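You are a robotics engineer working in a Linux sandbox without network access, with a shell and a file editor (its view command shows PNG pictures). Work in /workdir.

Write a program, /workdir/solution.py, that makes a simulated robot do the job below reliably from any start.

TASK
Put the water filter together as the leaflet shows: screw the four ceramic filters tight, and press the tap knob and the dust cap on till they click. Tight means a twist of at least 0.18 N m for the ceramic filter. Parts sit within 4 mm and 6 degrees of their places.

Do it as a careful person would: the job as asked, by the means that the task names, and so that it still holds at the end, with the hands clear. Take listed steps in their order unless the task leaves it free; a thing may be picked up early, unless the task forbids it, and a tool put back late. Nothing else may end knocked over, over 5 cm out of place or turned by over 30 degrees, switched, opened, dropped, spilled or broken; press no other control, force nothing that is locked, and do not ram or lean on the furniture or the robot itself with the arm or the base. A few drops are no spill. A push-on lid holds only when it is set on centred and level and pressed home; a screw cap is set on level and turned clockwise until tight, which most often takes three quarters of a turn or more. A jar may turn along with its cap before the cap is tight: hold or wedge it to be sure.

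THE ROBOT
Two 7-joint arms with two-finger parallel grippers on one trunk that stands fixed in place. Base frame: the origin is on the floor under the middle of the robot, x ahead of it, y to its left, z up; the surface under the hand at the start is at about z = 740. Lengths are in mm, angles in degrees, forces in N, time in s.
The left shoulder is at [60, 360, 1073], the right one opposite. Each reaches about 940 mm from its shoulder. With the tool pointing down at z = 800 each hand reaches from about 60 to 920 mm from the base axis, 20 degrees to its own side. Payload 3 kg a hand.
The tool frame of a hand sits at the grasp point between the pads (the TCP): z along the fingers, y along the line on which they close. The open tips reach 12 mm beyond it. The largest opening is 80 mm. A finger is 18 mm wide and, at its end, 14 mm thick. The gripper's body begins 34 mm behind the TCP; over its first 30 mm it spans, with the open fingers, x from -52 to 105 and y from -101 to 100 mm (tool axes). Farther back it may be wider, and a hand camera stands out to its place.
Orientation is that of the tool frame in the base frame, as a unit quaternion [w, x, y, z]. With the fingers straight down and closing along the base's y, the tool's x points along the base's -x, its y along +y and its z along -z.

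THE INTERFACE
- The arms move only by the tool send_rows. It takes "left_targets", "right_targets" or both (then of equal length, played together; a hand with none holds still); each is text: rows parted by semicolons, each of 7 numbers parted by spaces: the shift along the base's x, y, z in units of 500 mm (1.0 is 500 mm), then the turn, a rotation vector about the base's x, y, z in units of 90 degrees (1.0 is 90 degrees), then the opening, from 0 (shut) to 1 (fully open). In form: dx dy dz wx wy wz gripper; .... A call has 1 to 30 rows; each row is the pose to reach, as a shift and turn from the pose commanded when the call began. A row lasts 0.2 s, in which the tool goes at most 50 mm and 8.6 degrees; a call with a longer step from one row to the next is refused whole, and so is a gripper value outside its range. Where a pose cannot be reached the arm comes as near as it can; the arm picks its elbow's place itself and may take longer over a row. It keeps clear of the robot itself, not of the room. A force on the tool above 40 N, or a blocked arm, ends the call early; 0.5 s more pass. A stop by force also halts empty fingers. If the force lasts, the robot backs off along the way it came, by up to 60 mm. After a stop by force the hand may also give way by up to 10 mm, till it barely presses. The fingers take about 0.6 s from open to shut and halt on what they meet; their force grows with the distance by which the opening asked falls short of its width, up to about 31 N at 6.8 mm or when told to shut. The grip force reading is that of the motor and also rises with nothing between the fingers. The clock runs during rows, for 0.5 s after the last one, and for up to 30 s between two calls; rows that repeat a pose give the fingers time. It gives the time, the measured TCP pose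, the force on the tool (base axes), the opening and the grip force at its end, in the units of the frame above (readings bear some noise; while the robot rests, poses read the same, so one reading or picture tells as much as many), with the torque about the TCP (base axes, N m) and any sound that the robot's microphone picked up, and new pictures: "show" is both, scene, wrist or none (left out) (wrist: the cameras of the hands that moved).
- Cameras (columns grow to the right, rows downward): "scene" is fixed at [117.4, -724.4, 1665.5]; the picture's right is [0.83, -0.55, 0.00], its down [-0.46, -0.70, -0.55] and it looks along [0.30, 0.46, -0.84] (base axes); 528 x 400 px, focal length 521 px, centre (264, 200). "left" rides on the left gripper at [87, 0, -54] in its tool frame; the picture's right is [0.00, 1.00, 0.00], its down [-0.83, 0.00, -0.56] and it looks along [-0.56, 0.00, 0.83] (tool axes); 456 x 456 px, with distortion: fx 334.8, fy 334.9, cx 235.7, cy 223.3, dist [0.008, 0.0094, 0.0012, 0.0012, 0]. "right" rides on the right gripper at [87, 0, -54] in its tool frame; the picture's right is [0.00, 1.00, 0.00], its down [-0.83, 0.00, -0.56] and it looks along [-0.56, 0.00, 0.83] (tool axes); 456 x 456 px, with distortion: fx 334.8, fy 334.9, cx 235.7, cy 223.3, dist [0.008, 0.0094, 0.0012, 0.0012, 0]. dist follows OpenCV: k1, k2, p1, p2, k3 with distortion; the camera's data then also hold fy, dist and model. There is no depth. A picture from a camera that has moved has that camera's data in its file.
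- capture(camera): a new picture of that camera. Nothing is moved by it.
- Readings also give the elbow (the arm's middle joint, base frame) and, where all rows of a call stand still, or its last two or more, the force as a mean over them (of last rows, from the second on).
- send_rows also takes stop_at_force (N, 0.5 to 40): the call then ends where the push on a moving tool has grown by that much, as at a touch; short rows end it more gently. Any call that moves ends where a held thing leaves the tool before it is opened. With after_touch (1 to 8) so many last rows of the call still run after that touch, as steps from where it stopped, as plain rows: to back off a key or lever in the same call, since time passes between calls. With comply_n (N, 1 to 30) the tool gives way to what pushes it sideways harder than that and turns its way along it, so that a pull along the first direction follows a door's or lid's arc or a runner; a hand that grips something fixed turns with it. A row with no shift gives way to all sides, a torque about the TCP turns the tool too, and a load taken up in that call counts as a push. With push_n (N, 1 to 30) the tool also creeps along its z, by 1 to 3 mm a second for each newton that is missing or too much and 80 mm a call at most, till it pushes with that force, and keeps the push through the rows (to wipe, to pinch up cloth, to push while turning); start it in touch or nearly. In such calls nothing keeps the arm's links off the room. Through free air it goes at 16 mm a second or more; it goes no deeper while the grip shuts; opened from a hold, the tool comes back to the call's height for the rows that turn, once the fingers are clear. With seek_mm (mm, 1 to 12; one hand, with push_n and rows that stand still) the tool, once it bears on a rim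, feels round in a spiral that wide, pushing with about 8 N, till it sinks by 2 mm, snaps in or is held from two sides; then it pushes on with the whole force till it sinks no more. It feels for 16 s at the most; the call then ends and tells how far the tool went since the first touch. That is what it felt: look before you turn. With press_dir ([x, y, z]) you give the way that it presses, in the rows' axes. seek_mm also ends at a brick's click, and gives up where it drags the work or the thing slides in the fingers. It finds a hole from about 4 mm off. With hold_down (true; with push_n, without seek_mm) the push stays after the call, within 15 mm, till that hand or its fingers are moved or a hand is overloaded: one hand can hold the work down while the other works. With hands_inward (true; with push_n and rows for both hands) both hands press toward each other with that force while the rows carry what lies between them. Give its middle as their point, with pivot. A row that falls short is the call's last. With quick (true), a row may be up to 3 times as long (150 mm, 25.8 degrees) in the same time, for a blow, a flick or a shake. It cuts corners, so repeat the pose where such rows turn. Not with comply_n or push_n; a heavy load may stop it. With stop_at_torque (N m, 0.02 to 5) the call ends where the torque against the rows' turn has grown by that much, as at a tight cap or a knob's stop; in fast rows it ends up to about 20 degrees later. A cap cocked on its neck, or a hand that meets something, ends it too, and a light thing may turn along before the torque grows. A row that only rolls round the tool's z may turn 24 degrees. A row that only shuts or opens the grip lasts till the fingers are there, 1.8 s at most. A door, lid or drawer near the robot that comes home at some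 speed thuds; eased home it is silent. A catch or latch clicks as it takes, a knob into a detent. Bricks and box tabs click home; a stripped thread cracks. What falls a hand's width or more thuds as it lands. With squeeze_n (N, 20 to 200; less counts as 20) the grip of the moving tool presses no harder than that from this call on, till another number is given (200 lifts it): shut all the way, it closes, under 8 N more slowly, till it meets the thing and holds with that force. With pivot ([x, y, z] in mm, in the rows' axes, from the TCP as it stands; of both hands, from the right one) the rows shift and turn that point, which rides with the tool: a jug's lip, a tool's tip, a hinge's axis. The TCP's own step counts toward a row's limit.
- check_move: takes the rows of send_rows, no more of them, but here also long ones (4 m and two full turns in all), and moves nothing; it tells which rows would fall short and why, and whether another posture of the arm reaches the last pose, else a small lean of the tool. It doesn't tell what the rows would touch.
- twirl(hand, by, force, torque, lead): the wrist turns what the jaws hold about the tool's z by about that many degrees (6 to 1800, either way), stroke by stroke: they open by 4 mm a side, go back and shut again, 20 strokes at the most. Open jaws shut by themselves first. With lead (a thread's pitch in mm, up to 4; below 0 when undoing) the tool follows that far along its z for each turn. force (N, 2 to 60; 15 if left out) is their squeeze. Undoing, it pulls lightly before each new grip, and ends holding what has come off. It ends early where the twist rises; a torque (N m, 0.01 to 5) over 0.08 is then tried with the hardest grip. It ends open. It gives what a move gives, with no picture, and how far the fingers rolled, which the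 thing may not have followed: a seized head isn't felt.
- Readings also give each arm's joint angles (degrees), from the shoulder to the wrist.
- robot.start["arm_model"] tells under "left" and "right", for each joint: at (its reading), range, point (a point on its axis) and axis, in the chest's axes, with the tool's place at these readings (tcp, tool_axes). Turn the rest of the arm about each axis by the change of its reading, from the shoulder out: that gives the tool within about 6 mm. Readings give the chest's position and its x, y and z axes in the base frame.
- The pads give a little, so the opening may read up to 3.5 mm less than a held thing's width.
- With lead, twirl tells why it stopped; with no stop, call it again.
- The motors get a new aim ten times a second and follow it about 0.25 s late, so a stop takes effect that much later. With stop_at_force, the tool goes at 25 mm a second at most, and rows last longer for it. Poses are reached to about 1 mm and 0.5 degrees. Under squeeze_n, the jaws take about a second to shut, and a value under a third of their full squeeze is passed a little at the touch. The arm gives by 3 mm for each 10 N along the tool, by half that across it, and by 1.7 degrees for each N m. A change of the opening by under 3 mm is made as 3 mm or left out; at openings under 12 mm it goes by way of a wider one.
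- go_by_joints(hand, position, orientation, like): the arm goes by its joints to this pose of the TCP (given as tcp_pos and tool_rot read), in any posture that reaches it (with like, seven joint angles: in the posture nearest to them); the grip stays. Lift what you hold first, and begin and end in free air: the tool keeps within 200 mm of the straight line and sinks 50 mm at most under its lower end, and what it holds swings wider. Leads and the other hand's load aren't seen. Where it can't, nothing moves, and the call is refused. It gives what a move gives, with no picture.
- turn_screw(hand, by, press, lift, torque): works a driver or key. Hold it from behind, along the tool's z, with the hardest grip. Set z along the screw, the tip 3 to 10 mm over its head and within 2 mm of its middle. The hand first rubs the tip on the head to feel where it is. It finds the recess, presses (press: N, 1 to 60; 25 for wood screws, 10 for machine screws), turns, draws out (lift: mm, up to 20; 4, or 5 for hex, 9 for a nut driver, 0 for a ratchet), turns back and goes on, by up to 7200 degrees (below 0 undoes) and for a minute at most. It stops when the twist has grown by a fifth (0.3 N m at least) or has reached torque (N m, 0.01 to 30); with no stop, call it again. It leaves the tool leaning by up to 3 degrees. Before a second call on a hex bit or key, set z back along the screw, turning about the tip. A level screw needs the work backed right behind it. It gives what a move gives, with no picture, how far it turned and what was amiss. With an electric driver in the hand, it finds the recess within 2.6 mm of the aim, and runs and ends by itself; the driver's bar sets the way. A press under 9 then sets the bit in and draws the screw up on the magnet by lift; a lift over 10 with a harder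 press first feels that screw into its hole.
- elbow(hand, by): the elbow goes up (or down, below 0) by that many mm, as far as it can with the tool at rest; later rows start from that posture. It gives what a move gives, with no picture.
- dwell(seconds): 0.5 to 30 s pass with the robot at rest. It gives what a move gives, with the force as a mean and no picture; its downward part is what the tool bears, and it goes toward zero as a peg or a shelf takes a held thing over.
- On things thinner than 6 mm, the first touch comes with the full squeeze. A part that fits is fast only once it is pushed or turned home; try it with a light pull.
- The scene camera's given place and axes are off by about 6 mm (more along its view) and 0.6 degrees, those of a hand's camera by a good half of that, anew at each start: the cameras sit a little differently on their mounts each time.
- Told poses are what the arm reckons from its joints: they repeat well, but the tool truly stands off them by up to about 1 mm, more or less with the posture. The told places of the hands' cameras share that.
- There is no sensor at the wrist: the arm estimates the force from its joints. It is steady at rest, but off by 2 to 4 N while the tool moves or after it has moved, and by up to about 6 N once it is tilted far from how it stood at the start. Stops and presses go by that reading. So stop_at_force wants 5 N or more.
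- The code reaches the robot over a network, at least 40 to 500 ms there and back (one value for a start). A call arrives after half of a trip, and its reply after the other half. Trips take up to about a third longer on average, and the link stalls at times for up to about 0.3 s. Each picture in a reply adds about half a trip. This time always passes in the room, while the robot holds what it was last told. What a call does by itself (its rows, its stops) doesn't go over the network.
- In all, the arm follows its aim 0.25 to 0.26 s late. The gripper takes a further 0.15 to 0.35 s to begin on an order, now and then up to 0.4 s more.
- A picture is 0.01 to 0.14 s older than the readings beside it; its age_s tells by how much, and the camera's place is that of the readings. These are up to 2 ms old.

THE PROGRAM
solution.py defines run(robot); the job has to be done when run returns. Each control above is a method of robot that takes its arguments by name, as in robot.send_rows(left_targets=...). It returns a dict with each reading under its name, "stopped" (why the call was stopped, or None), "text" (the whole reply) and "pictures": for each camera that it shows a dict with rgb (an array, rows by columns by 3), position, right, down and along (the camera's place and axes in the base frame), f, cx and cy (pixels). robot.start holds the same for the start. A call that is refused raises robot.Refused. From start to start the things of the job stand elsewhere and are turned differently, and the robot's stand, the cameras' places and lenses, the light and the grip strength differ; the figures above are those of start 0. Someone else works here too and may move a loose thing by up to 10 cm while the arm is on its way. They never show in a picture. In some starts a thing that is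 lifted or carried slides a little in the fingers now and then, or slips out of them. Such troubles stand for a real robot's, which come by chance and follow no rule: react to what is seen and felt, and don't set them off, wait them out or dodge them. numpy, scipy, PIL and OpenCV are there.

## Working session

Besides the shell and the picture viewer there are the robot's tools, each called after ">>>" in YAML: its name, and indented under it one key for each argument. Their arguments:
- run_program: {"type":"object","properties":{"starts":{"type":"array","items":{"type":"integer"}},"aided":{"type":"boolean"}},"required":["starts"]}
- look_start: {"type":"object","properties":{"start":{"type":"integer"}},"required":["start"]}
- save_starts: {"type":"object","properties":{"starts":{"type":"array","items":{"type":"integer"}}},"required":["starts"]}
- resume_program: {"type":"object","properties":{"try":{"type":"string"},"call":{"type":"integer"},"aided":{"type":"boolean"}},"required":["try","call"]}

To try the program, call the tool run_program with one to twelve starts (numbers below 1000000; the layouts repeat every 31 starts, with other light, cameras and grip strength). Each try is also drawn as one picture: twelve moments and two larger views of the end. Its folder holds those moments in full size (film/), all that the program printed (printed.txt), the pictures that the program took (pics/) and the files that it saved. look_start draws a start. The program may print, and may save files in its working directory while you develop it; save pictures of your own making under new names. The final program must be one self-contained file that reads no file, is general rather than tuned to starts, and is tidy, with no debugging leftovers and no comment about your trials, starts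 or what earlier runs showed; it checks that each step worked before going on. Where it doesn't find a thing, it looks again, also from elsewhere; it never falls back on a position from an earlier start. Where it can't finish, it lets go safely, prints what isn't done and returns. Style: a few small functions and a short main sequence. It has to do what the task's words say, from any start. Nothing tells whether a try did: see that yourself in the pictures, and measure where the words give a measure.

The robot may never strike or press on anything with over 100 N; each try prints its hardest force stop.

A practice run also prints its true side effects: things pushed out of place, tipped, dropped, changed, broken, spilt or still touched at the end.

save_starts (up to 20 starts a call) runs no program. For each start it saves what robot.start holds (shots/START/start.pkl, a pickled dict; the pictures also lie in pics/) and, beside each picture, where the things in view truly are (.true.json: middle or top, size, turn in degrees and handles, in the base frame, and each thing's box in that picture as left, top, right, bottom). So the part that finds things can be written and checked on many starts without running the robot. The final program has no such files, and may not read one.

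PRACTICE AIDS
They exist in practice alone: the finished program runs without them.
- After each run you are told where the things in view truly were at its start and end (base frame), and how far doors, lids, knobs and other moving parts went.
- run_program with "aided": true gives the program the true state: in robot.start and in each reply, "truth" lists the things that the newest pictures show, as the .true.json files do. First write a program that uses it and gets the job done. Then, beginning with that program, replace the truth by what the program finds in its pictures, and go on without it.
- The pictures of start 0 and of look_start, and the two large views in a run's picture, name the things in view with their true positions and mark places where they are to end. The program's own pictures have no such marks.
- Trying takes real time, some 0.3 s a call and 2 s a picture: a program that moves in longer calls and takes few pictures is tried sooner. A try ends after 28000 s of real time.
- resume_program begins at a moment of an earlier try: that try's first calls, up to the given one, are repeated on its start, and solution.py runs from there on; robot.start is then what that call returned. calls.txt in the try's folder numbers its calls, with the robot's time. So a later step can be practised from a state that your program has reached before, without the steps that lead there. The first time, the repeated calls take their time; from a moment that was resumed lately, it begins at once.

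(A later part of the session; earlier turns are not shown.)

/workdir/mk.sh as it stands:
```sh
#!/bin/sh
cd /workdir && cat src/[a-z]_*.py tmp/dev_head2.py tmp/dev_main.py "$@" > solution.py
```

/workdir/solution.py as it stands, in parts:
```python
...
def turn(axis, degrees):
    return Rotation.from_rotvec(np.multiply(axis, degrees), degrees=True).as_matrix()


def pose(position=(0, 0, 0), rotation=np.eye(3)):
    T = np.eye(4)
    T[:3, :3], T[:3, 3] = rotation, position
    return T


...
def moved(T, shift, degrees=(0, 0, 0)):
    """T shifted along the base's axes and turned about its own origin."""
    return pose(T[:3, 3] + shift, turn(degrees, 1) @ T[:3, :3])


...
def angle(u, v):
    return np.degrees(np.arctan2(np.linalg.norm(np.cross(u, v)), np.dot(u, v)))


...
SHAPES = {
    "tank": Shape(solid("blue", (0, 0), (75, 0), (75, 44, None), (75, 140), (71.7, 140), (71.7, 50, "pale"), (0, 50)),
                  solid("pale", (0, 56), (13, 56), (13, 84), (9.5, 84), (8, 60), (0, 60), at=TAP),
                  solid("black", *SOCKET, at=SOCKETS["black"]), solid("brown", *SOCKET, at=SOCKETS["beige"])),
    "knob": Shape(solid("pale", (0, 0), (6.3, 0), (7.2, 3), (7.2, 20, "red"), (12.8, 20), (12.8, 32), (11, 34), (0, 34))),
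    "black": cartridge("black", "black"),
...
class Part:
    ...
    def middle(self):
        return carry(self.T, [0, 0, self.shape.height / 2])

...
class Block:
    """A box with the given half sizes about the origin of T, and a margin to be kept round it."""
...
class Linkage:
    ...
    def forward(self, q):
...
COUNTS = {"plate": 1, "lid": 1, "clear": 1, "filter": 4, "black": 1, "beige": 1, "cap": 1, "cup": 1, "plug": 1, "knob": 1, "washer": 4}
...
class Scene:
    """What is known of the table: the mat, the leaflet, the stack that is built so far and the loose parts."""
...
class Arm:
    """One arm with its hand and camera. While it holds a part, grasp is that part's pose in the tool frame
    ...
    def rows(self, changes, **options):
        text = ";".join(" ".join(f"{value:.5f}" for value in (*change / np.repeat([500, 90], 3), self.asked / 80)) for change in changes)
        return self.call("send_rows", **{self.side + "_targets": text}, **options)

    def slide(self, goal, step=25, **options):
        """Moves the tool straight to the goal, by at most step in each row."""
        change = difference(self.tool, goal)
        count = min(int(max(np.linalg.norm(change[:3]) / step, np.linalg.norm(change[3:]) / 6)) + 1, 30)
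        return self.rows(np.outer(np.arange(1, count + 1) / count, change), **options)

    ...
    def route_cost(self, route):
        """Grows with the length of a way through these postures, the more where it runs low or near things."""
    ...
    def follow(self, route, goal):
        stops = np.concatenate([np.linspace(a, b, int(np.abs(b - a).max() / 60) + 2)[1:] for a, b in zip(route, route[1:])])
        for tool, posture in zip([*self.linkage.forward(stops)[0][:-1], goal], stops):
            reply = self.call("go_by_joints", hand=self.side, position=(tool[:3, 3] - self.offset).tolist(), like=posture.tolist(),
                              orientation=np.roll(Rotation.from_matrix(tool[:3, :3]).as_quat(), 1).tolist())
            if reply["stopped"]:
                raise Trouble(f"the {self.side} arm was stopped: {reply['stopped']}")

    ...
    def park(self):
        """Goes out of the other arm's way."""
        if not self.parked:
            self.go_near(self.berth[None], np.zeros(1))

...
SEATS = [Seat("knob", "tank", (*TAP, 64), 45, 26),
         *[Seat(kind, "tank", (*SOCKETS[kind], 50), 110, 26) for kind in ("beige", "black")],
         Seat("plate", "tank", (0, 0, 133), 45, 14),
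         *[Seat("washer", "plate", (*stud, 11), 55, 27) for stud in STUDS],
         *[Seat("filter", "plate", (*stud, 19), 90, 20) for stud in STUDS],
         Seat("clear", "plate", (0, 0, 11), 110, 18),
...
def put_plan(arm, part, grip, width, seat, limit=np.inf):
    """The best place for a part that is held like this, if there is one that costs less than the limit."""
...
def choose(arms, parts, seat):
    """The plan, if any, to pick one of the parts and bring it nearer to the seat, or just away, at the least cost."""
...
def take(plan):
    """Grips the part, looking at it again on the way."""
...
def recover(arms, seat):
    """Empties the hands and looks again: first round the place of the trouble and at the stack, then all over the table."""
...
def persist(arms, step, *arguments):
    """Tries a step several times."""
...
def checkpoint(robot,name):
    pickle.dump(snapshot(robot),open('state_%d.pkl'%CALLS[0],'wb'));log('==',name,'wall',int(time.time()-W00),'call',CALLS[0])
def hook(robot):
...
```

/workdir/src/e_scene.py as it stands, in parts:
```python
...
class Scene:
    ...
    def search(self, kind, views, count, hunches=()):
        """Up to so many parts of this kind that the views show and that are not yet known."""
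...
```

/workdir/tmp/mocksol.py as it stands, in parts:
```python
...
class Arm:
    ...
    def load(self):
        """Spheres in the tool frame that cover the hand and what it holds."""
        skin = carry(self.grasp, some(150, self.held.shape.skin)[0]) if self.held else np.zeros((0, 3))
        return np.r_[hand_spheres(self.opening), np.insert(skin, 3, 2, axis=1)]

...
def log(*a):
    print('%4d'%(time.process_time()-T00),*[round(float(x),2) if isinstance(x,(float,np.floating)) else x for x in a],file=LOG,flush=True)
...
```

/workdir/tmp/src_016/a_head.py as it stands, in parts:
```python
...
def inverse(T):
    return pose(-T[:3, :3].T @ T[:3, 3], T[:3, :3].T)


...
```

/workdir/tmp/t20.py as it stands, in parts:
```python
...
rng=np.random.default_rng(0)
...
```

View /workdir/tmp/a.png

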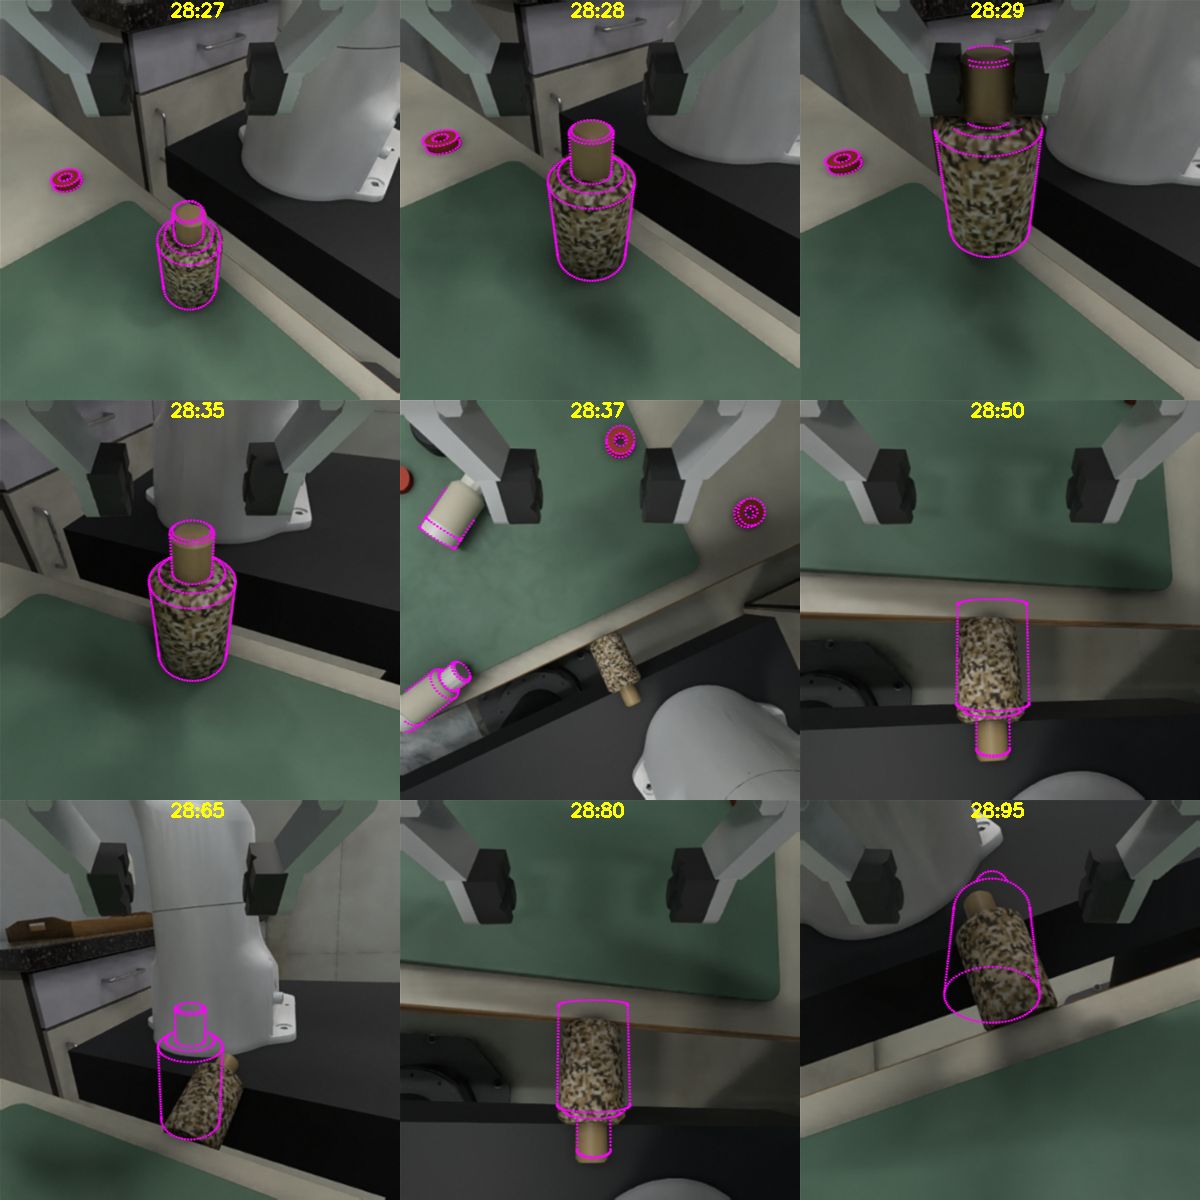

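```bash
cd /workdir; cat > tmp/slips.py <<'E'
import glob,re,os
for d in sorted(glob.glob('runs/0[12]*')+glob.glob('runs/03*')):
    f=d+'/log.txt'
    if not os.path.exists(f): continue
    L=[re.sub(r'^(v\d+)*','',l).strip() for l in open(f)]
    for i,l in enumerate(L):
        if 'TROUBLE' in l and ('slipped' in l or 'not in the hand' in l):
            pl=[x for x in L[:i] if ' plan ' in x]
            nx=[x for x in L[i:] if ' plan ' in x]
            prev=L[i-1]; pp=L[i-2].split()[1]
            m=re.search(r'REFUSED (\w+).*?(\[[^\]]*\]|0) the',prev)
            print(os.path.basename(d),l.split('TROUBLE')[1][:26],'|',pp,m and (m.group(1)[:4],m.group(2)),'|',pl and re.search(r'\[.*?\]',pl[-1]).group(0),'->',nx and re.search(r'plan (.*?\])',nx[0]).group(1))
E
python tmp/slips.py; cat runs/*/log.txt | grep -E ' grasp ' | python -c "
import sys,re,numpy as np
for l in sys.stdin:
    m=re.search(r'grasp (\w+) (\S+) \[(.*?)\]',l)
    if m:
        v=np.array(m.group(3).split(),float)
        if abs(v[:3]).max()>2.5 or abs(v[3:5]).max()>6: print(m.group(1),m.group(2),v)
" | tail -40
```

```text
016_start34  the washer slipped | TROUBLE ('go_b', '[598.0, 249.0, 1014.0]') | [583. 209. 753.] -> washer [608. 214. 753.]
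016_start34  the washer is not in the  | gripped None | [579. 251. 753.] -> washer [578. 252. 753.]
016_start34  the washer slipped | put ('go_b', '[620.0, 250.0, 920.0]') | [578. 252. 753.] -> washer [617. 249. 753.]
017_start34  the black slipped | put ('go_b', '[479.0, 150.0, 1066.0]') | [479. 150. 789.] -> black [472. 161. 789.]
017_start34  the black slipped | gripped ('send', '0') | [480. 148. 789.] -> black [476. 149. 789.]
017_start34  the black slipped | gripped ('send', '0') | [476. 149. 789.] -> black [477. 150. 789.]
017_start34  the washer slipped | put ('go_b', '[619.0, -12.0, 1002.0]') | [ 533. -502.  744.] -> washer [ 515. -421.  753.]
017_start34  the filter slipped | TROUBLE ('go_b', '[559.0, -150.0, 875.0]') | [625.  -9. 946.] -> filter [ 515. -266.  768.]
018_start32  the filter is not in the  | gripped None | [561. -42. 768.] -> filter [ 460. -190.  789.]
022_start64  the washer slipped | put ('go_b', '[560.0, -42.0, 1003.0]') | [ 602. -435.  753.] -> washer [ 600. -210.  753.]
022_start68  the black slipped | gripped ('send', '0') | [ 299. -109.  789.] -> black [ 300. -110.  789.]
022_start68  the filter is not in the  | gripped None | [520. 250. 789.] -> filter [ 575. -251.  769.]
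022_start68  the filter slipped | put ('go_b', '[519.0, 252.0, 1069.0]') | [520. 250. 789.] -> filter [541. 259. 789.]
022_start68  the filter slipped | gripped ('send', '0') | [521. 250. 789.] -> filter [520. 250. 789.]
025_start40  the plate is not in the h | gripped None | [596. 263. 770.] -> plate [540. 268. 770.]
025_start40  the plug is not in the ha | gripped None | [394. 571. 757.] -> plug [520. 250. 766.]
025_start40  the plug is not in the ha | gripped None | [520. 250. 766.] -> plug [602. 251. 767.]
025_start40  the plug is not in the ha | gripped None | [602. 251. 767.] -> plug [519. 249. 767.]
025_start40  the plug is not in the ha | gripped None | [519. 249. 767.] -> plug [519. 248. 767.]
025_start40  the plug is not in the ha | gripped None | [519. 248. 767.] -> plug [519. 250. 767.]
025_start40  the plug slipped | grasp ('send', '0') | [519. 248. 767.] -> plug [519. 250. 767.]
025_start40  the plug is not in the ha | gripped None | [519. 250. 767.] -> plug [600. 249. 767.]
025_start40  the plug slipped | gripped ('send', '0') | [600. 249. 767.] -> []
025_start64  the clear slipped | put ('go_b', '[517.0, -16.0, 1089.0]') | [675. 423. 796.] -> clear [683. 251. 798.]
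025_start64  the plug is not in the ha | gripped None | [394. 492. 758.] -> plug [520. 230. 766.]
025_start64  the plug is not in the ha | gripped None | [520. 230. 766.] -> plug [520. 231. 767.]
025_start64  the plug is not in the ha | gripped None | [601. 243. 767.] -> plug [561. 289. 767.]
025_start64  the plug is not in the ha | gripped None | [561. 289. 767.] -> plug [520. 231. 767.]
025_start64  the plug is not in the ha | gripped None | [520. 231. 767.] -> plug [460. 189. 767.]
025_start64  the plug is not in the ha | gripped None | [460. 189. 767.] -> plug [519. 231. 767.]
025_start64  the plug is not in the ha | gripped None | [519. 231. 767.] -> []
025_start66  the plug is not in the ha | gripped None | [275. 426. 767.] -> plug [519. 230. 767.]
025_start66  the plug is not in the ha | gripped None | [519. 230. 767.] -> plug [519. 229. 767.]
025_start66  the plug is not in the ha | gripped None | [519. 229. 767.] -> plug [520. 231. 767.]
025_start66  the plug is not in the ha | gripped None | [520. 231. 767.] -> plug [520. 231. 767.]
025_start66  the plug slipped | grasp ('send', '0') | [520. 231. 767.] -> plug [520. 231. 767.]
025_start66  the plug is not in the ha | gripped None | [520. 231. 767.] -> plug [559. 290. 767.]
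025_start66  the plug is not in the ha | gripped None | [559. 290. 767.] -> plug [519. 230. 767.]
025_start66  the plug is not in the ha | gripped None | [519. 230. 767.] -> []
026_start67  the plate is not in the h | gripped None | [628. 208. 761.] -> plate [500. 211. 770.]
027_start66  the filter slipped | gripped ('send', '0') | [ 578. -351.  768.] -> filter [ 418. -228.  768.]
027_start67  the plate is not in the h | gripped None | [628. 208. 761.] -> plate [500. 210. 770.]
027_start68  the clear slipped | TROUBLE ('go_b', '[511.0, -119.0, 1101.0]') | [ 499. -231.  798.] -> clear [ 413. -168.  798.]
028_start50  the knob slipped | put ('go_b', '[432.0, -111.0, 1009.0]') | [ 462. -365.  762.] -> knob [ 552. -143.  761.]
028_start92  the black slipped | put ('go_b', '[583.0, -172.0, 987.0]') | [ 660. -210.  789.] -> knob [ 599. -129.  762.]
029_start101  the knob is not in the ha | gripped None | [267. -95. 762.] -> knob [305. 132. 762.]
029_start114  the filter slipped | gripped ('send', '0') | [ 440. -330.  789.] -> filter [ 298. -262.  768.]
029_start93  the lid slipped | put ('go_b', '[486.0, -20.0, 1085.0]') | [308. 423. 763.] -> lid [502. 207. 763.]
031_start128  the beige slipped | put ('go_b', '[273.0, -321.0, 977.0]') | [ 273. -324.  789.] -> beige [ 259. -312.  789.]
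031_start128  the beige slipped | gripped ('send', '0') | [ 259. -312.  789.] -> beige [ 193. -303.  760.]
031_start129  the filter slipped | put ('go_b', '[519.0, -190.0, 1070.0]') | [ 520. -190.  789.] -> filter [ 536. -191.  789.]
031_start135  the black slipped | gripped ('send', '0') | [ 275. -350.  789.] -> black [ 269. -340.  789.]
031_start135  the plate slipped | put ('go_b', '[490.0, -79.0, 958.0]') | [514. 110. 769.] -> plate [548.  64. 769.]
031_start135  the filter slipped | gripped ('send', '0') | [ 553. -202.  768.] -> filter [ 536. -203.  768.]
031_start137  the filter slipped | gripped ('send', '0') | [ 460. -270.  789.] -> filter [ 458. -268.  789.]
beige 0.36 [-9.5 -3.1  0.3  2.2 -6.8  0.1]
washer 0.71 [-3.2  0.4  1.3  0.4 -1.   0. ]
washer 0.67 [-2.7 -0.2 -0.6 -0.  -0.1  0. ]
filter 0.41 [ 1.4 -0.4  3.3 -0.   0.4  0. ]
knob 0.49 [-1.3 -0.7  3.2  0.7  2.7  0.1]
beige 0.74 [-0.1  1.6  2.9 -0.8 -1.5 -0. ]
black 0.58 [-2.1  0.1 -2.7 -0.5 -2.7  0. ]
black 0.45 [ 2.9 -0.2 -1.2 -0.   2.9 -0. ]
washer 0.69 [-1.7  0.3  2.8 -0.1 -0.8 -0. ]
washer 0.67 [-2.6 -0.1  0.8 -0.  -7.5  0. ]
knob 0.47 [-0.6  0.2  7.8 -0.2 10.7 -0.4]
filter 0.53 [ 0.2 -0.2  4.8  0.1  0.1 -0. ]
filter 0.71 [-8.2  0.1  5.1 -0.1 -5.  -0. ]
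filter 0.34 [-12.1  -1.7  -1.3   1.4  -9.2  -0. ]
filter 0.38 [-16.   -1.2  -5.8   1.5 -14.7   0.3]
filter 0.37 [-2.6 -1.3 -1.1  0.9 -1.3 -0. ]
filter 0.42 [-7.3 -0.4 -5.1  0.5 -6.2  0. ]
filter 0.65 [-5.3 -0.4 -3.4  0.5 -6.   0.1]
black 0.69 [-0.   0.2  3.7 -0.4 -0.4  0. ]
black 0.65 [ 1.3  0.1  3.1  0.1  0.5 -0. ]
filter 0.63 [ 0.3 -0.5  5.   0.2  0.1 -0. ]
filter 0.44 [-2.3 -0.   4.7 -0.1 -1.1 -0. ]
black 0.42 [-0.7  0.1  3.8 -0.1 -0.  -0. ]
black 0.55 [ 0.1 -0.1  2.8  0.   0.  -0. ]
filter 0.58 [ 3.8 -0.2 -0.1  0.1  3.2 -0. ]
plug 0.14 [-2.6 -0.1 -4.3  0.1 -3.6 -0. ]
beige 0.5 [ 0.9 -0.1  3.6  0.  -0.3 -0. ]
black 0.56 [-0.3  0.1  3.3 -0.1 -0.2 -0. ]
filter 0.34 [ 0.3  0.1 10.7 -0.1  8.6 -0.2]
clear 0.25 [-4.4  0.7 -1.5 -0.3 -3.   0. ]
clear 0.11 [-0.1 -0.7 -2.6  0.3 -0.1 -0. ]
clear 0.4 [-3.8  0.2 -0.6 -0.  -2.5  0. ]
clear 0.55 [ 1.8 -0.2  2.7  0.   0.8 -0.2]
clear 0.37 [ 1.6  0.5  2.7 -0.1  0.6 -0.3]
beige 0.52 [-0.1  0.   3.2 -0.  -0.1  0. ]
black 0.79 [-0.3  0.7 -2.6 -0.5 -0.1 -0. ]
washer 0.57 [ 0.8  0.2 -2.6 -2.7  9.3  0.7]
lid 0.59 [ 0.2 -0.1  2.7  0.3  0.2  0. ]
filter 0.33 [-1.4  0.1  4.3 -0.   0.7 -0.1]
filter 0.42 [-4.4 -0.   4.  -0.   0.3 -0.1]
```

```bash
cd /workdir; cat src/a_head.py | sed -n 1,67p; cat src/c_vision.py; python - <<'E'
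import pickle
d=pickle.load(open('runs/031_start128/v050.pkl','rb'));print(d['truth'])
E
```

```text
"""Assembles the water filter in the order of its leaflet. Lengths are in mm, poses are 4x4 matrices."""
import collections
import contextlib
import itertools
import re
from functools import cached_property

import cv2
import numpy as np
from numpy.linalg import inv as inverse
from scipy import ndimage
from scipy.spatial.transform import Rotation

TABLE, MAT = 740.0, 749.0
X, Y, Z = np.eye(3)


class Trouble(Exception):
    """A step did not work out."""


class Refusal(Trouble):
    """The robot would not make a move."""


# ---------------------------------------------------------------- poses

def unit(v):
    return v / (np.linalg.norm(v, axis=-1, keepdims=True) + 1e-12)


def turn(axis, degrees):
    return Rotation.from_rotvec(np.multiply(axis, degrees), degrees=True).as_matrix()


def pose(position=(0, 0, 0), rotation=np.eye(3)):
    T = np.eye(4)
    T[:3, :3], T[:3, 3] = rotation, position
    return T


def carry(T, points):
    return np.asarray(points, float) @ T[:3, :3].T + T[:3, 3]


def moved(T, shift, degrees=(0, 0, 0)):
    """T shifted along the base's axes and turned about its own origin."""
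    return pose(T[:3, 3] + shift, turn(degrees, 1) @ T[:3, :3])


def difference(A, B):
    """The shift and the turn (a rotation vector in degrees) that lead from A to B."""
    return np.r_[B[:3, 3] - A[:3, 3], Rotation.from_matrix(B[:3, :3] @ A[:3, :3].T).as_rotvec(degrees=True)]


def angle(u, v):
    return np.degrees(np.arctan2(np.linalg.norm(np.cross(u, v)), np.dot(u, v)))


def aligning(u, v):
    """The shortest rotation that takes direction u to direction v."""
    return turn(unit(np.cross(u, v) + 1e-9 * X), angle(u, v))


def heading(v):
    return np.degrees(np.arctan2(v[1], v[0]))


# ---------------------------------------------------------------- seeing

# In the frame of a hand's camera as it should sit: the TCP, and the point midway between the two pads.
TCP, PADS = np.array([0, 42.2, 92.7]), np.array([0, 39.1, 92.2])
PAD_SPACING = 88


def box_corners(xs, ys, zs):
    return np.array(list(itertools.product(xs, ys, zs)), float)


def camera_pose(picture):
    axes = np.transpose([picture["right"], picture["down"], picture["along"]])
    return pose(picture["position"], Rotation.from_matrix(axes).as_matrix())


def some(count, *arrays):
    """At most so many rows of the arrays, evenly picked."""
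    picked = np.unique(np.linspace(0, len(arrays[0]) - 1, min(count, len(arrays[0]))).astype(int))
    return [array[picked] for array in arrays]


def sectors(directions):
    """Which of eight directions in the picture each of these is nearest to."""
    return np.round(np.arctan2(directions[:, 1], directions[:, 0]) * 8 / np.pi).astype(int) % 8


class Camera:
    """A hand's camera: where it sees the pads, how it is tilted on its mount, and the gains that give
    the bright table its usual colour."""

    def __init__(self, picture):
        pixels = picture["rgb"].reshape(-1, 3).astype(float)
        bright = pixels[pixels.sum(1) >= np.percentile(pixels.sum(1), 75)]
        self.pads, self.tilt, self.gains = PADS, np.zeros(3), np.float32([167, 165, 152] / np.median(bright, axis=0))

    def find_pads(self, views):
        """Finds the black pads of the wide open fingers, which all the views show in the same place."""
        brightness = np.percentile([view.image.mean(2) for view in views], 75, axis=0)
        slopes = (np.dstack(np.indices(brightness.shape)[::-1]) - views[0].centre) / views[0].focal
        found = []
        for x, y, z in PADS + np.outer([-0.5, 0.5], PAD_SPACING * X):
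            near = np.linalg.norm(slopes - (x / z, y / z), axis=2) < 0.22
            labels = ndimage.label(near & (brightness < 1.8 * np.percentile(brightness[near], 12)))[0]
            found.append(slopes[ndimage.binary_fill_holes(labels == np.bincount(labels[labels > 0]).argmax())].mean(0))
        self.pads = np.r_[np.mean(found, axis=0), 1] * PAD_SPACING / np.linalg.norm(found[1] - found[0])


class View:
    """A picture from a hand's camera, freed of distortion and colour cast."""

    def __init__(self, picture, camera, tool, opening):
        self.camera, self.told = camera, camera_pose(picture)
        self.focal = np.array([picture["f"], picture.get("fy", picture["f"])])
        self.centre = np.array([picture["cx"], picture["cy"]])
        lens = np.array([[self.focal[0], 0, self.centre[0]], [0, self.focal[1], self.centre[1]], [0, 0, 1]])
        self.size = picture["rgb"].shape[1::-1]
        maps = cv2.initUndistortRectifyMap(lens, np.array(picture.get("dist", [0] * 5), float), None, lens, self.size, cv2.CV_32F)
        sharp = cv2.remap(picture["rgb"] * camera.gains, *maps, cv2.INTER_CUBIC, borderMode=cv2.BORDER_REPLICATE)
        self.image = cv2.GaussianBlur(np.maximum(sharp, 0), (0, 0), 0.6)
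        self.free = np.zeros(self.size[::-1], np.uint8)
        self.free[4:-4, 4:-4] = 1
        for side in (-1, 1):
            tip = box_corners((-11, 11), side * (opening / 2 + np.array([-1.5, 16])), (-11, 14))
            root = box_corners((-12, 12), side * (opening / 2 + np.array([5, 29])), (-40, -22))
            corners = self.project(carry(tool, np.r_[tip, root]))
            cv2.fillConvexPoly(self.free, cv2.convexHull(corners.round().astype(np.int32)), 0)

    @property
    def axes(self):
        return self.told[:3, :3] @ turn(self.camera.tilt, 1)

    @property
    def eye(self):
        return carry(self.told, PADS) - self.axes @ self.camera.pads

    @cached_property
    def colours(self):
        """For each colour, how well each pixel matches it."""
        smooth = cv2.GaussianBlur(self.image, (0, 0), 1.2)
        red, green, blue = np.moveaxis(np.log(smooth + 8), 2, 0)
        values = np.dstack([red - green, blue - green, smooth.mean(2)])
        return np.float16([1 / (1 + (((values - c[:3]) / c[3:]) ** 2).sum(2) ** 4) for c in np.float32(list(COLOURS.values()))])

    @cached_property
    def nearby_edges(self):
        """For each of eight directions, whether an edge across it lies near each pixel."""
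        smooth = cv2.GaussianBlur(self.image, (0, 0), 0.9)
        down, right = np.gradient(smooth, axis=(0, 1))
        slopes = np.array([np.linalg.norm(np.cos(a) * right + np.sin(a) * down, axis=2) for a in np.arange(8) * np.pi / 8])
        strength = np.clip(slopes / (smooth.mean(2) + 40) / 0.05 - 0.3, 0, 1) * (slopes / (slopes.max(0) + 1e-6)) ** 6
        near = np.array([cv2.blur(cv2.dilate(np.float32(layer), np.ones((3, 3))), (3, 3)) for layer in strength])
        return np.float16(np.maximum(near - 0.5 * np.roll(near, 4, 0), 0))

    def hints(self, shape, points):
        """Whether a telling colour of the shape and an edge are seen within its radius of each point."""
        reach = shape.radius * self.focal[0] / np.linalg.norm(points - self.eye, axis=1) + 3
        marks = self.colours[shape.telling].max(0) > 0.6, self.nearby_edges.max(0) > 0.5
        return np.all([cv2.distanceTransform(np.uint8(~mark), cv2.DIST_L2, 3)[self.cells(points)] < reach for mark in marks], axis=0)

    def project(self, points):
        local = (points - self.eye) @ self.axes
        return local[..., :2] / np.maximum(local[..., 2:], 1) * self.focal + self.centre

    def rays(self, pixels):
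        return unit(np.c_[(pixels - self.centre) / self.focal, np.ones(len(pixels))]) @ self.axes.T

    def cells(self, points):
        """The rows and columns at which the points are seen."""
        column, row = np.moveaxis(np.clip(self.project(points) + 0.5, 0, np.subtract(self.size, 1)).astype(int), -1, 0)
        return row, column

    def sees(self, points, things):
        """Whether each point is in the picture, near enough to be measured and hidden by none of the things."""
        seen = (self.free[self.cells(points)] > 0) & (np.linalg.norm(points - self.eye, axis=1) < 650)
        for thing in things:
            seen[seen] = ~thing.hides(points[seen], self.eye)
        return seen

    def outline(self, part, step):
        """The part's outline, as far as it does not hide it itself: points, the directions across it
        in the picture, and weights."""
        eye = carry(inverse(part.T), self.eye)
        points, tangents, normals, weights = part.shape.outline(eye, step)
        seen = ~part.shape.hides(points + 0.15 * normals, eye)
        points, ahead = carry(part.T, (points + 0.02 * normals)[seen]), carry(part.T, (points + 0.02 * normals + 0.1 * tangents)[seen])
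        return points, unit(self.project(ahead) - self.project(points))[:, ::-1] * [1, -1], weights[seen]

    def skin(self, part, count):
        """Points of the part's surface that face the camera, and their colours' numbers."""
        shape, eye = part.shape, carry(inverse(part.T), self.eye)
        facing = ((unit(eye - shape.skin) * shape.normals).sum(1) > 0.4) & (shape.colours >= 0)
        points, colours = some(3 * count, (shape.skin + 0.3 * shape.normals)[facing], shape.colours[facing])
        seen = ~shape.hides(points, eye)
        return some(count, carry(part.T, points[seen]), colours[seen])

    def edges(self, part, others, window):
        """For the part's visible outline: its points, their directions across it in the picture, the
        offsets to the nearest clear edge along these, the points' weights and those edges' strength."""
        step = np.clip(np.linalg.norm(part.middle - self.eye) / 100, 1.2, 4) * (1.5 if part.shape.radius > 50 else 1)
        points, across, weights = self.outline(part, step)
        seen = self.sees(points + unit(self.eye - points), others)
        points, across, weights = points[seen], across[seen], weights[seen]
        if not len(points):
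            return points, across, *np.zeros((3, 0))
        pixels, along = self.project(points), across[:, ::-1] * [1, -1]
        offsets = np.arange(-window - 1, window + 1.1, 0.5)
        lines = [np.float32(pixels[:, None] + side * along[:, None] + offsets[:, None] * across[:, None]) for side in (-1.3, 0, 1.3)]
        profile = sum(cv2.remap(self.image, line, None, cv2.INTER_CUBIC) for line in lines) / 3
        slope = np.linalg.norm(profile[:, 2:] - profile[:, :-2], axis=2)
        left, middle, right = slope[:, :-2], slope[:, 1:-1], slope[:, 2:]
        contrast = middle / (profile[:, 2:-2].mean(2) + 40)
        strength = np.clip(contrast / 0.08 - 0.25, 0, 1) * (middle >= np.maximum(left, right))
        merit = (strength + np.minimum(contrast, 0.4) * (strength > 0)) * np.exp(-(offsets[2:-2] / window) ** 2)
        best = np.arange(len(points)), merit.argmax(1)
        fraction = 0.25 * (left[best] - right[best]) / np.minimum(left[best] - 2 * middle[best] + right[best], -1e-6)
        return points, across, offsets[2:-2][best[1]] + np.clip(fraction, -0.5, 0.5), weights, strength[best]


def fit(part, frame, slack, views, others, windows, guess=np.zeros(6), calibrate=False):
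    """Moves the part, first by the guess, then till its outline lies on the pictures' edges. slack tells how far it
    is expected to shift along and turn about the frame's axes. With calibrate, the camera's tilt is fitted too.
    The part may look a little stouter or slimmer than its shape."""
    start, camera = inverse(frame) @ part.T, views[0].camera
    slack, state = np.r_[slack, 0.4, 0.4, 0.4, 0.01], np.r_[guess, camera.tilt * calibrate, 0]
    part.T = frame @ moved(pose(), state[:3], state[3:6]) @ start
    for window in windows:
        rows, offsets, weights = [], [], []
        for view in views:
            points, across, offset, weight, strength = view.edges(part, others, window)
            local, pull = (points - view.eye) @ view.axes, across * view.focal
            pull = np.c_[pull, -(pull * local[:, :2]).sum(1) / local[:, 2]] / local[:, 2:]
            lever, in_frame = carry(inverse(frame), points) - state[:3], pull @ view.axes.T @ frame[:3, :3]
            stouter = (carry(inverse(part.T), points) * (pull @ view.axes.T @ part.T[:3, :3]))[:, :2].sum(1)
            rows.append(np.c_[in_frame, np.radians(np.c_[np.cross(lever, in_frame), np.cross(pull, local - camera.pads) * calibrate]), stouter])
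            offsets.append(offset)
            weights.append(weight * strength)
        J, offset, weight = np.concatenate(rows), np.concatenate(offsets), np.concatenate(weights)
        change = np.zeros(10)
        for width in (1, 0.6, 0.4, 0.3, 0.3):
            trust = 0.6 * weight / max(1, window / 3) ** 2 / (1 + ((J @ change - offset) / (width * window)) ** 2) ** 2
            change = np.linalg.solve(J.T * trust @ J + np.diag(slack ** -2.0), J.T @ (trust * offset) - state / slack ** 2)
        state[:9] += change[:9]
        part.T = frame @ moved(pose(), state[:3], state[3:6]) @ start
        if calibrate:
            camera.tilt = state[6:9].copy()


def agreement(part, views, others=()):
    """The share of the part's visible outline that lies on edges."""
    offset, weight, strength = np.concatenate([view.edges(part, others, 1.5)[2:] for view in views], axis=1)
    return (weight * strength * np.exp(-offset ** 2)).sum() / (weight.sum() + 8)


def grade(part, views, others=()):
    """The agreement, less if the part lacks its colours. Close views don't count for these, as the hand shades them."""
    matches = []
    for view in views:
        if np.linalg.norm(view.eye - part.middle) > 230:
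            points, colours = view.skin(part, 60)
            matches.append(view.colours[colours, *view.cells(points)][view.sees(points, others)])
    colour = np.concatenate([*matches, np.zeros(3)]).mean() if matches else 1
    return agreement(part, views, others) * min(1, colour / 0.7)


def refine(part, views, others, frame, likely, slack, wide, tries=8, margin=0.06):
    """Fits the part near its likely pose, and more widely round its present one in case that fits better by
    the margin. Gives the grade."""
    start, results, chance = part.T, [], np.random.default_rng(0)
    for attempt in range(2 + tries):
        part.T, room = (likely, slack) if attempt < 2 else (start, wide)
        guess = chance.normal(size=6) * room * (0.7 if attempt > 3 else 0)
        fit(part, frame, room, views, others, ((3, 2, 1.5, 1.5), (8, 5, 3, 2, 1.5))[attempt % 2], guess)
        results.append((grade(part, views, others) - margin * (attempt > 1), part.T))
        best, part.T = max(results, key=lambda result: result[0])
        if attempt and (best > 0.8 - margin or best < 0.08 and attempt > 2):
            break
    return best


def track(part, views, others, pivot, shift, yaw):
    """Finds an upright part again that may have slid by up to shift and turned about the pivot by up to yaw.
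    Gives the agreement."""
    shifts, outlines, matches, results = box_corners(*[np.arange(-shift, shift + 1, 1.5)] * 2, [0]), [], [], []
    for view in views:
        points, across, weights = view.outline(part, 4)
        seen = view.sees(points + unit(view.eye - points), others)
        outlines.append(some(250, points[seen], sectors(across[seen]), weights[seen]))
    for degrees in range(-yaw, yaw + 1, 2):
        change, match = moved(pivot, 0, degrees * Z) @ inverse(pivot), np.zeros(len(shifts))
        for view, (points, directions, weights) in zip(views, outlines):
            cells = view.cells(carry(change, points) + shifts[:, None])
            match += (view.nearby_edges[directions, *cells] * weights * view.free[cells]).sum(1)
        matches.append((match.max(), pose(shifts[match.argmax()]) @ change))
    start = part.T
    for change in [np.eye(4)] + [change for _, change in sorted(matches, key=lambda entry: -entry[0])[:3]]:
        part.T = change @ start
        fit(part, change @ pivot, [0.2 + shift / 6] * 2 + [1.5, 0.01, 0.01, 0.01 + yaw / 6], views, others, (5, 3, 2, 1.5))
        results.append((agreement(part, views, others), part.T))
    best, part.T = max(results, key=lambda result: result[0] + 0.04 * (result is results[0]))
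    return best


def rough_grades(part, shifts, views, seen):
    """A quick grade for the part moved by each of the shifts; seen tells for each view which of them it shows."""
    edge, outline, match, skin = np.zeros((4, len(shifts)))
    for view, shown in zip(views, seen):
        shown = shown & (edge * match >= 0.13 * outline * skin - 8)
        if not shown.any():
            continue
        points, across, weights = some(48, *view.outline(part, max(5, part.shape.radius / 4)))
        cells = view.cells(points + shifts[shown, None])
        weights = weights * view.free[cells]
        edge[shown] += (view.nearby_edges[sectors(across), *cells] * weights).sum(1)
        outline[shown] += weights.sum(1)
        points, colours = view.skin(part, 14)
        cells = view.cells(points + shifts[shown, None])
        match[shown] += (view.colours[colours, *cells] * view.free[cells]).sum(1)
        skin[shown] += view.free[cells].sum(1)
    return edge / (outline + 20) * match / (skin + 6)
[{'name': 'steel filter tank', 'centre': [473.0, 20.0, 819.0], 'size': [152.0, 187.0, 140.0], 'yaw': -90.0, 'tilt': 0, 'foot_top_z': [749.0, 889.0]}, {'name': 'black cartridge', 'centre': [512.0, -505.0, 760.0], 'size': [40.0, 40.0, 80.0], 'yaw': -180.0, 'tilt': 90, 'foot_top_z': [736.0, 783.0]}, {'name': 'beige cartridge', 'centre': [184.0, -305.0, 742.0], 'size': [40.0, 40.0, 80.0], 'yaw': 78.0, 'tilt': 72, 'foot_top_z': [703.0, 780.0]}, {'name': 'blue filter plate', 'centre': [602.0, 252.0, 769.0], 'size': [159.0, 159.0, 41.0], 'yaw': 129.0, 'tilt': 0, 'foot_top_z': [749.0, 790.0]}, {'name': 'red rubber washer', 'centre': [480.0, -177.0, 753.0], 'size': [30.0, 29.0, 8.0], 'yaw': 16.0, 'tilt': 0, 'foot_top_z': [749.0, 757.0]}, {'name': 'red rubber washer', 'centre': [282.0, -513.0, 744.0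], 'size': [30.0, 29.0, 8.0], 'yaw': 69.0, 'tilt': 0, 'foot_top_z': [740.0, 748.0]}, {'name': 'red rubber washer', 'centre': [369.0, -100.0, 753.0], 'size': [30.0, 29.0, 8.0], 'yaw': 1.0, 'tilt': 0, 'foot_top_z': [749.0, 757.0]}, {'name': 'red rubber washer', 'centre': [412.0, -413.0, 753.0], 'size': [30.0, 29.0, 8.0], 'yaw': -44.0, 'tilt': 0, 'foot_top_z': [749.0, 757.0]}, {'name': 'clear upper tank', 'centre': [433.0, 502.0, 796.0], 'size': [150.0, 150.0, 98.0], 'yaw': -107.0, 'tilt': 6, 'foot_top_z': [738.0, 854.0]}, {'name': 'blue filter lid', 'centre': [342.0, 310.0, 762.0], 'size': [156.0, 156.0, 27.0], 'yaw': -90.0, 'tilt': 0, 'foot_top_z': [749.0, 776.0]}, {'name': 'white filler cup', 'centre': [252.0, 179.0, 762.0], 'size': [54.0, 54.0, 27.0], 'yaw': -2.0, 'tilt': 0, 'foot_top_z': [749.0, 776.0]}, {'name': 'yellow felt plug', 'centre': [276.0, 426.0, 766.0], 'size': [33.0, 33.0, 35.0], 'yaw': -57.0, 'tilt': 0, 'foot_top_z': [749.0, 784.0]}, {'name': 'red tap knob', 'centre': [392.0, 20.0, 831.0], 'size': [26.0, 26.0, 34.0], 'yaw': 177.0, 'tilt': 0, 'foot_top_z': [814.0, 848.0]}, {'name': 'ceramic filter', 'centre': [511.0, -101.0, 768.0], 'size': [38.0, 37.0, 80.0], 'yaw': 8.0, 'tilt': 90, 'foot_top_z': [748.0, 787.0]}, {'name': 'ceramic filter', 'centre': [253.0, -116.0, 767.0], 'size': [38.0, 37.0, 80.0], 'yaw': 11.0, 'tilt': 90, 'foot_top_z': [748.0, 787.0]}, {'name': 'ceramic filter', 'centre': [418.0, -229.0, 768.0], 'size': [38.0, 37.0, 80.0], 'yaw': 30.0, 'tilt': 90, 'foot_top_z': [749.0, 787.0]}]
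```

```bash
cd /workdir; cat > tmp/droptest.py <<'E'

NAMES=dict(knob='tap knob',cup='filler cup',cap='dust cap',plug='felt plug',lid='filter lid',plate='filter plate',clear='upper tank',filter='ceramic',black='black cart',beige='beige cart',washer='washer')
ORDER=['knob','cup','cap','plate','knob','cup','cap','black','lid','knob','cup','cap','filter','clear','knob','cup','cap','beige','plate','plug','washer','knob','cup','cap']
def droptest(robot):
    scene = Scene()
    arms = Arm(robot, "right", scene), Arm(robot, "left", scene)
    arms[0].other, arms[1].other = arms[1], arms[0]
    persist(arms,survey); rng=np.random.default_rng(int(abs(robot.start['pictures']['right']['position'][0])*10)); gone=set()
    seen={}
    oldview=Arm.view
    def view(self):
        v=oldview(self)
        for t in TRUTH: seen.setdefault(t['name'],{})[tuple(np.round(np.array(t['centre'])/6))]=t
        return v
    Arm.view=view
    for kind in ORDER:
        if kind in gone: continue
        scene.mishaps=0
        parts=[p for p in scene.loose if p.kind==kind]
        seat=next(s for s in SEATS if s.kind==kind); fake=seat if seat.base=='tank' else None
        checkpoint(robot,(kind,0))
        try:
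            plan=choose(arms,parts,fake)
            if not plan: log('DROP',kind,'no plan');gone.add(kind);continue
            arm=plan.arm;arm.other.park();frm=plan.part.middle.round();take(plan);part=arm.held
            mode=rng.choice(3,p=[.25,.35,.4])
            arm.slide(moved(arm.tool,(rng.uniform(10,45) if mode==0 else 45)*Z),10)
            if mode:
                put=put_plan(arm,part,inverse(arm.grasp),arm.width,fake)
                routes=arm.routes(put.q,0);route=routes[np.argmin([arm.route_cost(r) for r in routes])]
                if mode==1: arm.slide(moved(arm.tool,rng.uniform(30,150)*Z))
                else:
                    qs=np.concatenate([np.linspace(a,b,10) for a,b in zip(route[1:],route[2:])] or [np.linspace(route[0],route[1],10)]);i=int(rng.uniform(0,.7)*len(qs))
                    arm.follow([route[0],route[1],qs[i]] if len(route)>2 else [route[0],qs[i]],arm.linkage.forward(qs[i][None])[0][0])
            at=part.middle.round();tilt=round(angle(part.axis,Z));arm.held=None;arm.asked=min(80,arm.width+25)
            arm.rows(np.outer(np.arange(1,6)/5,np.r_[turn(Z,rng.uniform(0,360))@X*(50 if at[2]>900 else 8),0,0,0]))
            seen.clear();scene.mishaps=1
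            recover(arms,seat._replace(base='tank'))
            tr=[(np.round(t['centre']).astype(int).tolist(),t['tilt']) for n,d in seen.items() if NAMES[kind] in n for t in d.values()]
            es=[(p.middle.round().astype(int).tolist(),round(angle(p.axis,Z))) for p in scene.loose if p.kind==kind]
            if len(tr)>1 or len(es)>1:
                ok=[e for e in es if any(np.linalg.norm(np.subtract(e[0],t[0]))<5 for t in tr)]
                log('DROP',kind,mode,at.tolist(),tilt,'truth',[t for t in tr if all(np.linalg.norm(np.subtract(e[0],t[0]))>=5 for e in es)],'est',[e for e in es if e not in ok],len(es))
            else: log('DROP',kind,mode,at.tolist(),tilt,'truth',tr,'est',es)
            if len(es)<COUNTS[kind] or (kind in('cup','cap','knob') and tr and abs(tr[0][1]-es[0][1])>30):
                gone.add(kind);scene.loose=[p for p in scene.loose if p.kind!=kind];COUNTS[kind]=0
                if tr and kind not in('filter','washer'): scene.fixtures.append(Block(pose(tr[0][0]),[SHAPES[kind].radius,SHAPES[kind].radius,20]))
        except Trouble as e:
            log('DROP',kind,'TROUBLE',e);scene.mishaps=1
            try: recover(arms,seat._replace(base='tank'))
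            except Trouble as e: log('DROP abort',e);return
def run(robot):
    hook(robot);droptest(robot)
E
./mk.sh tmp/droptest.py; python -m py_compile solution.py
```

```text
(no output)
```

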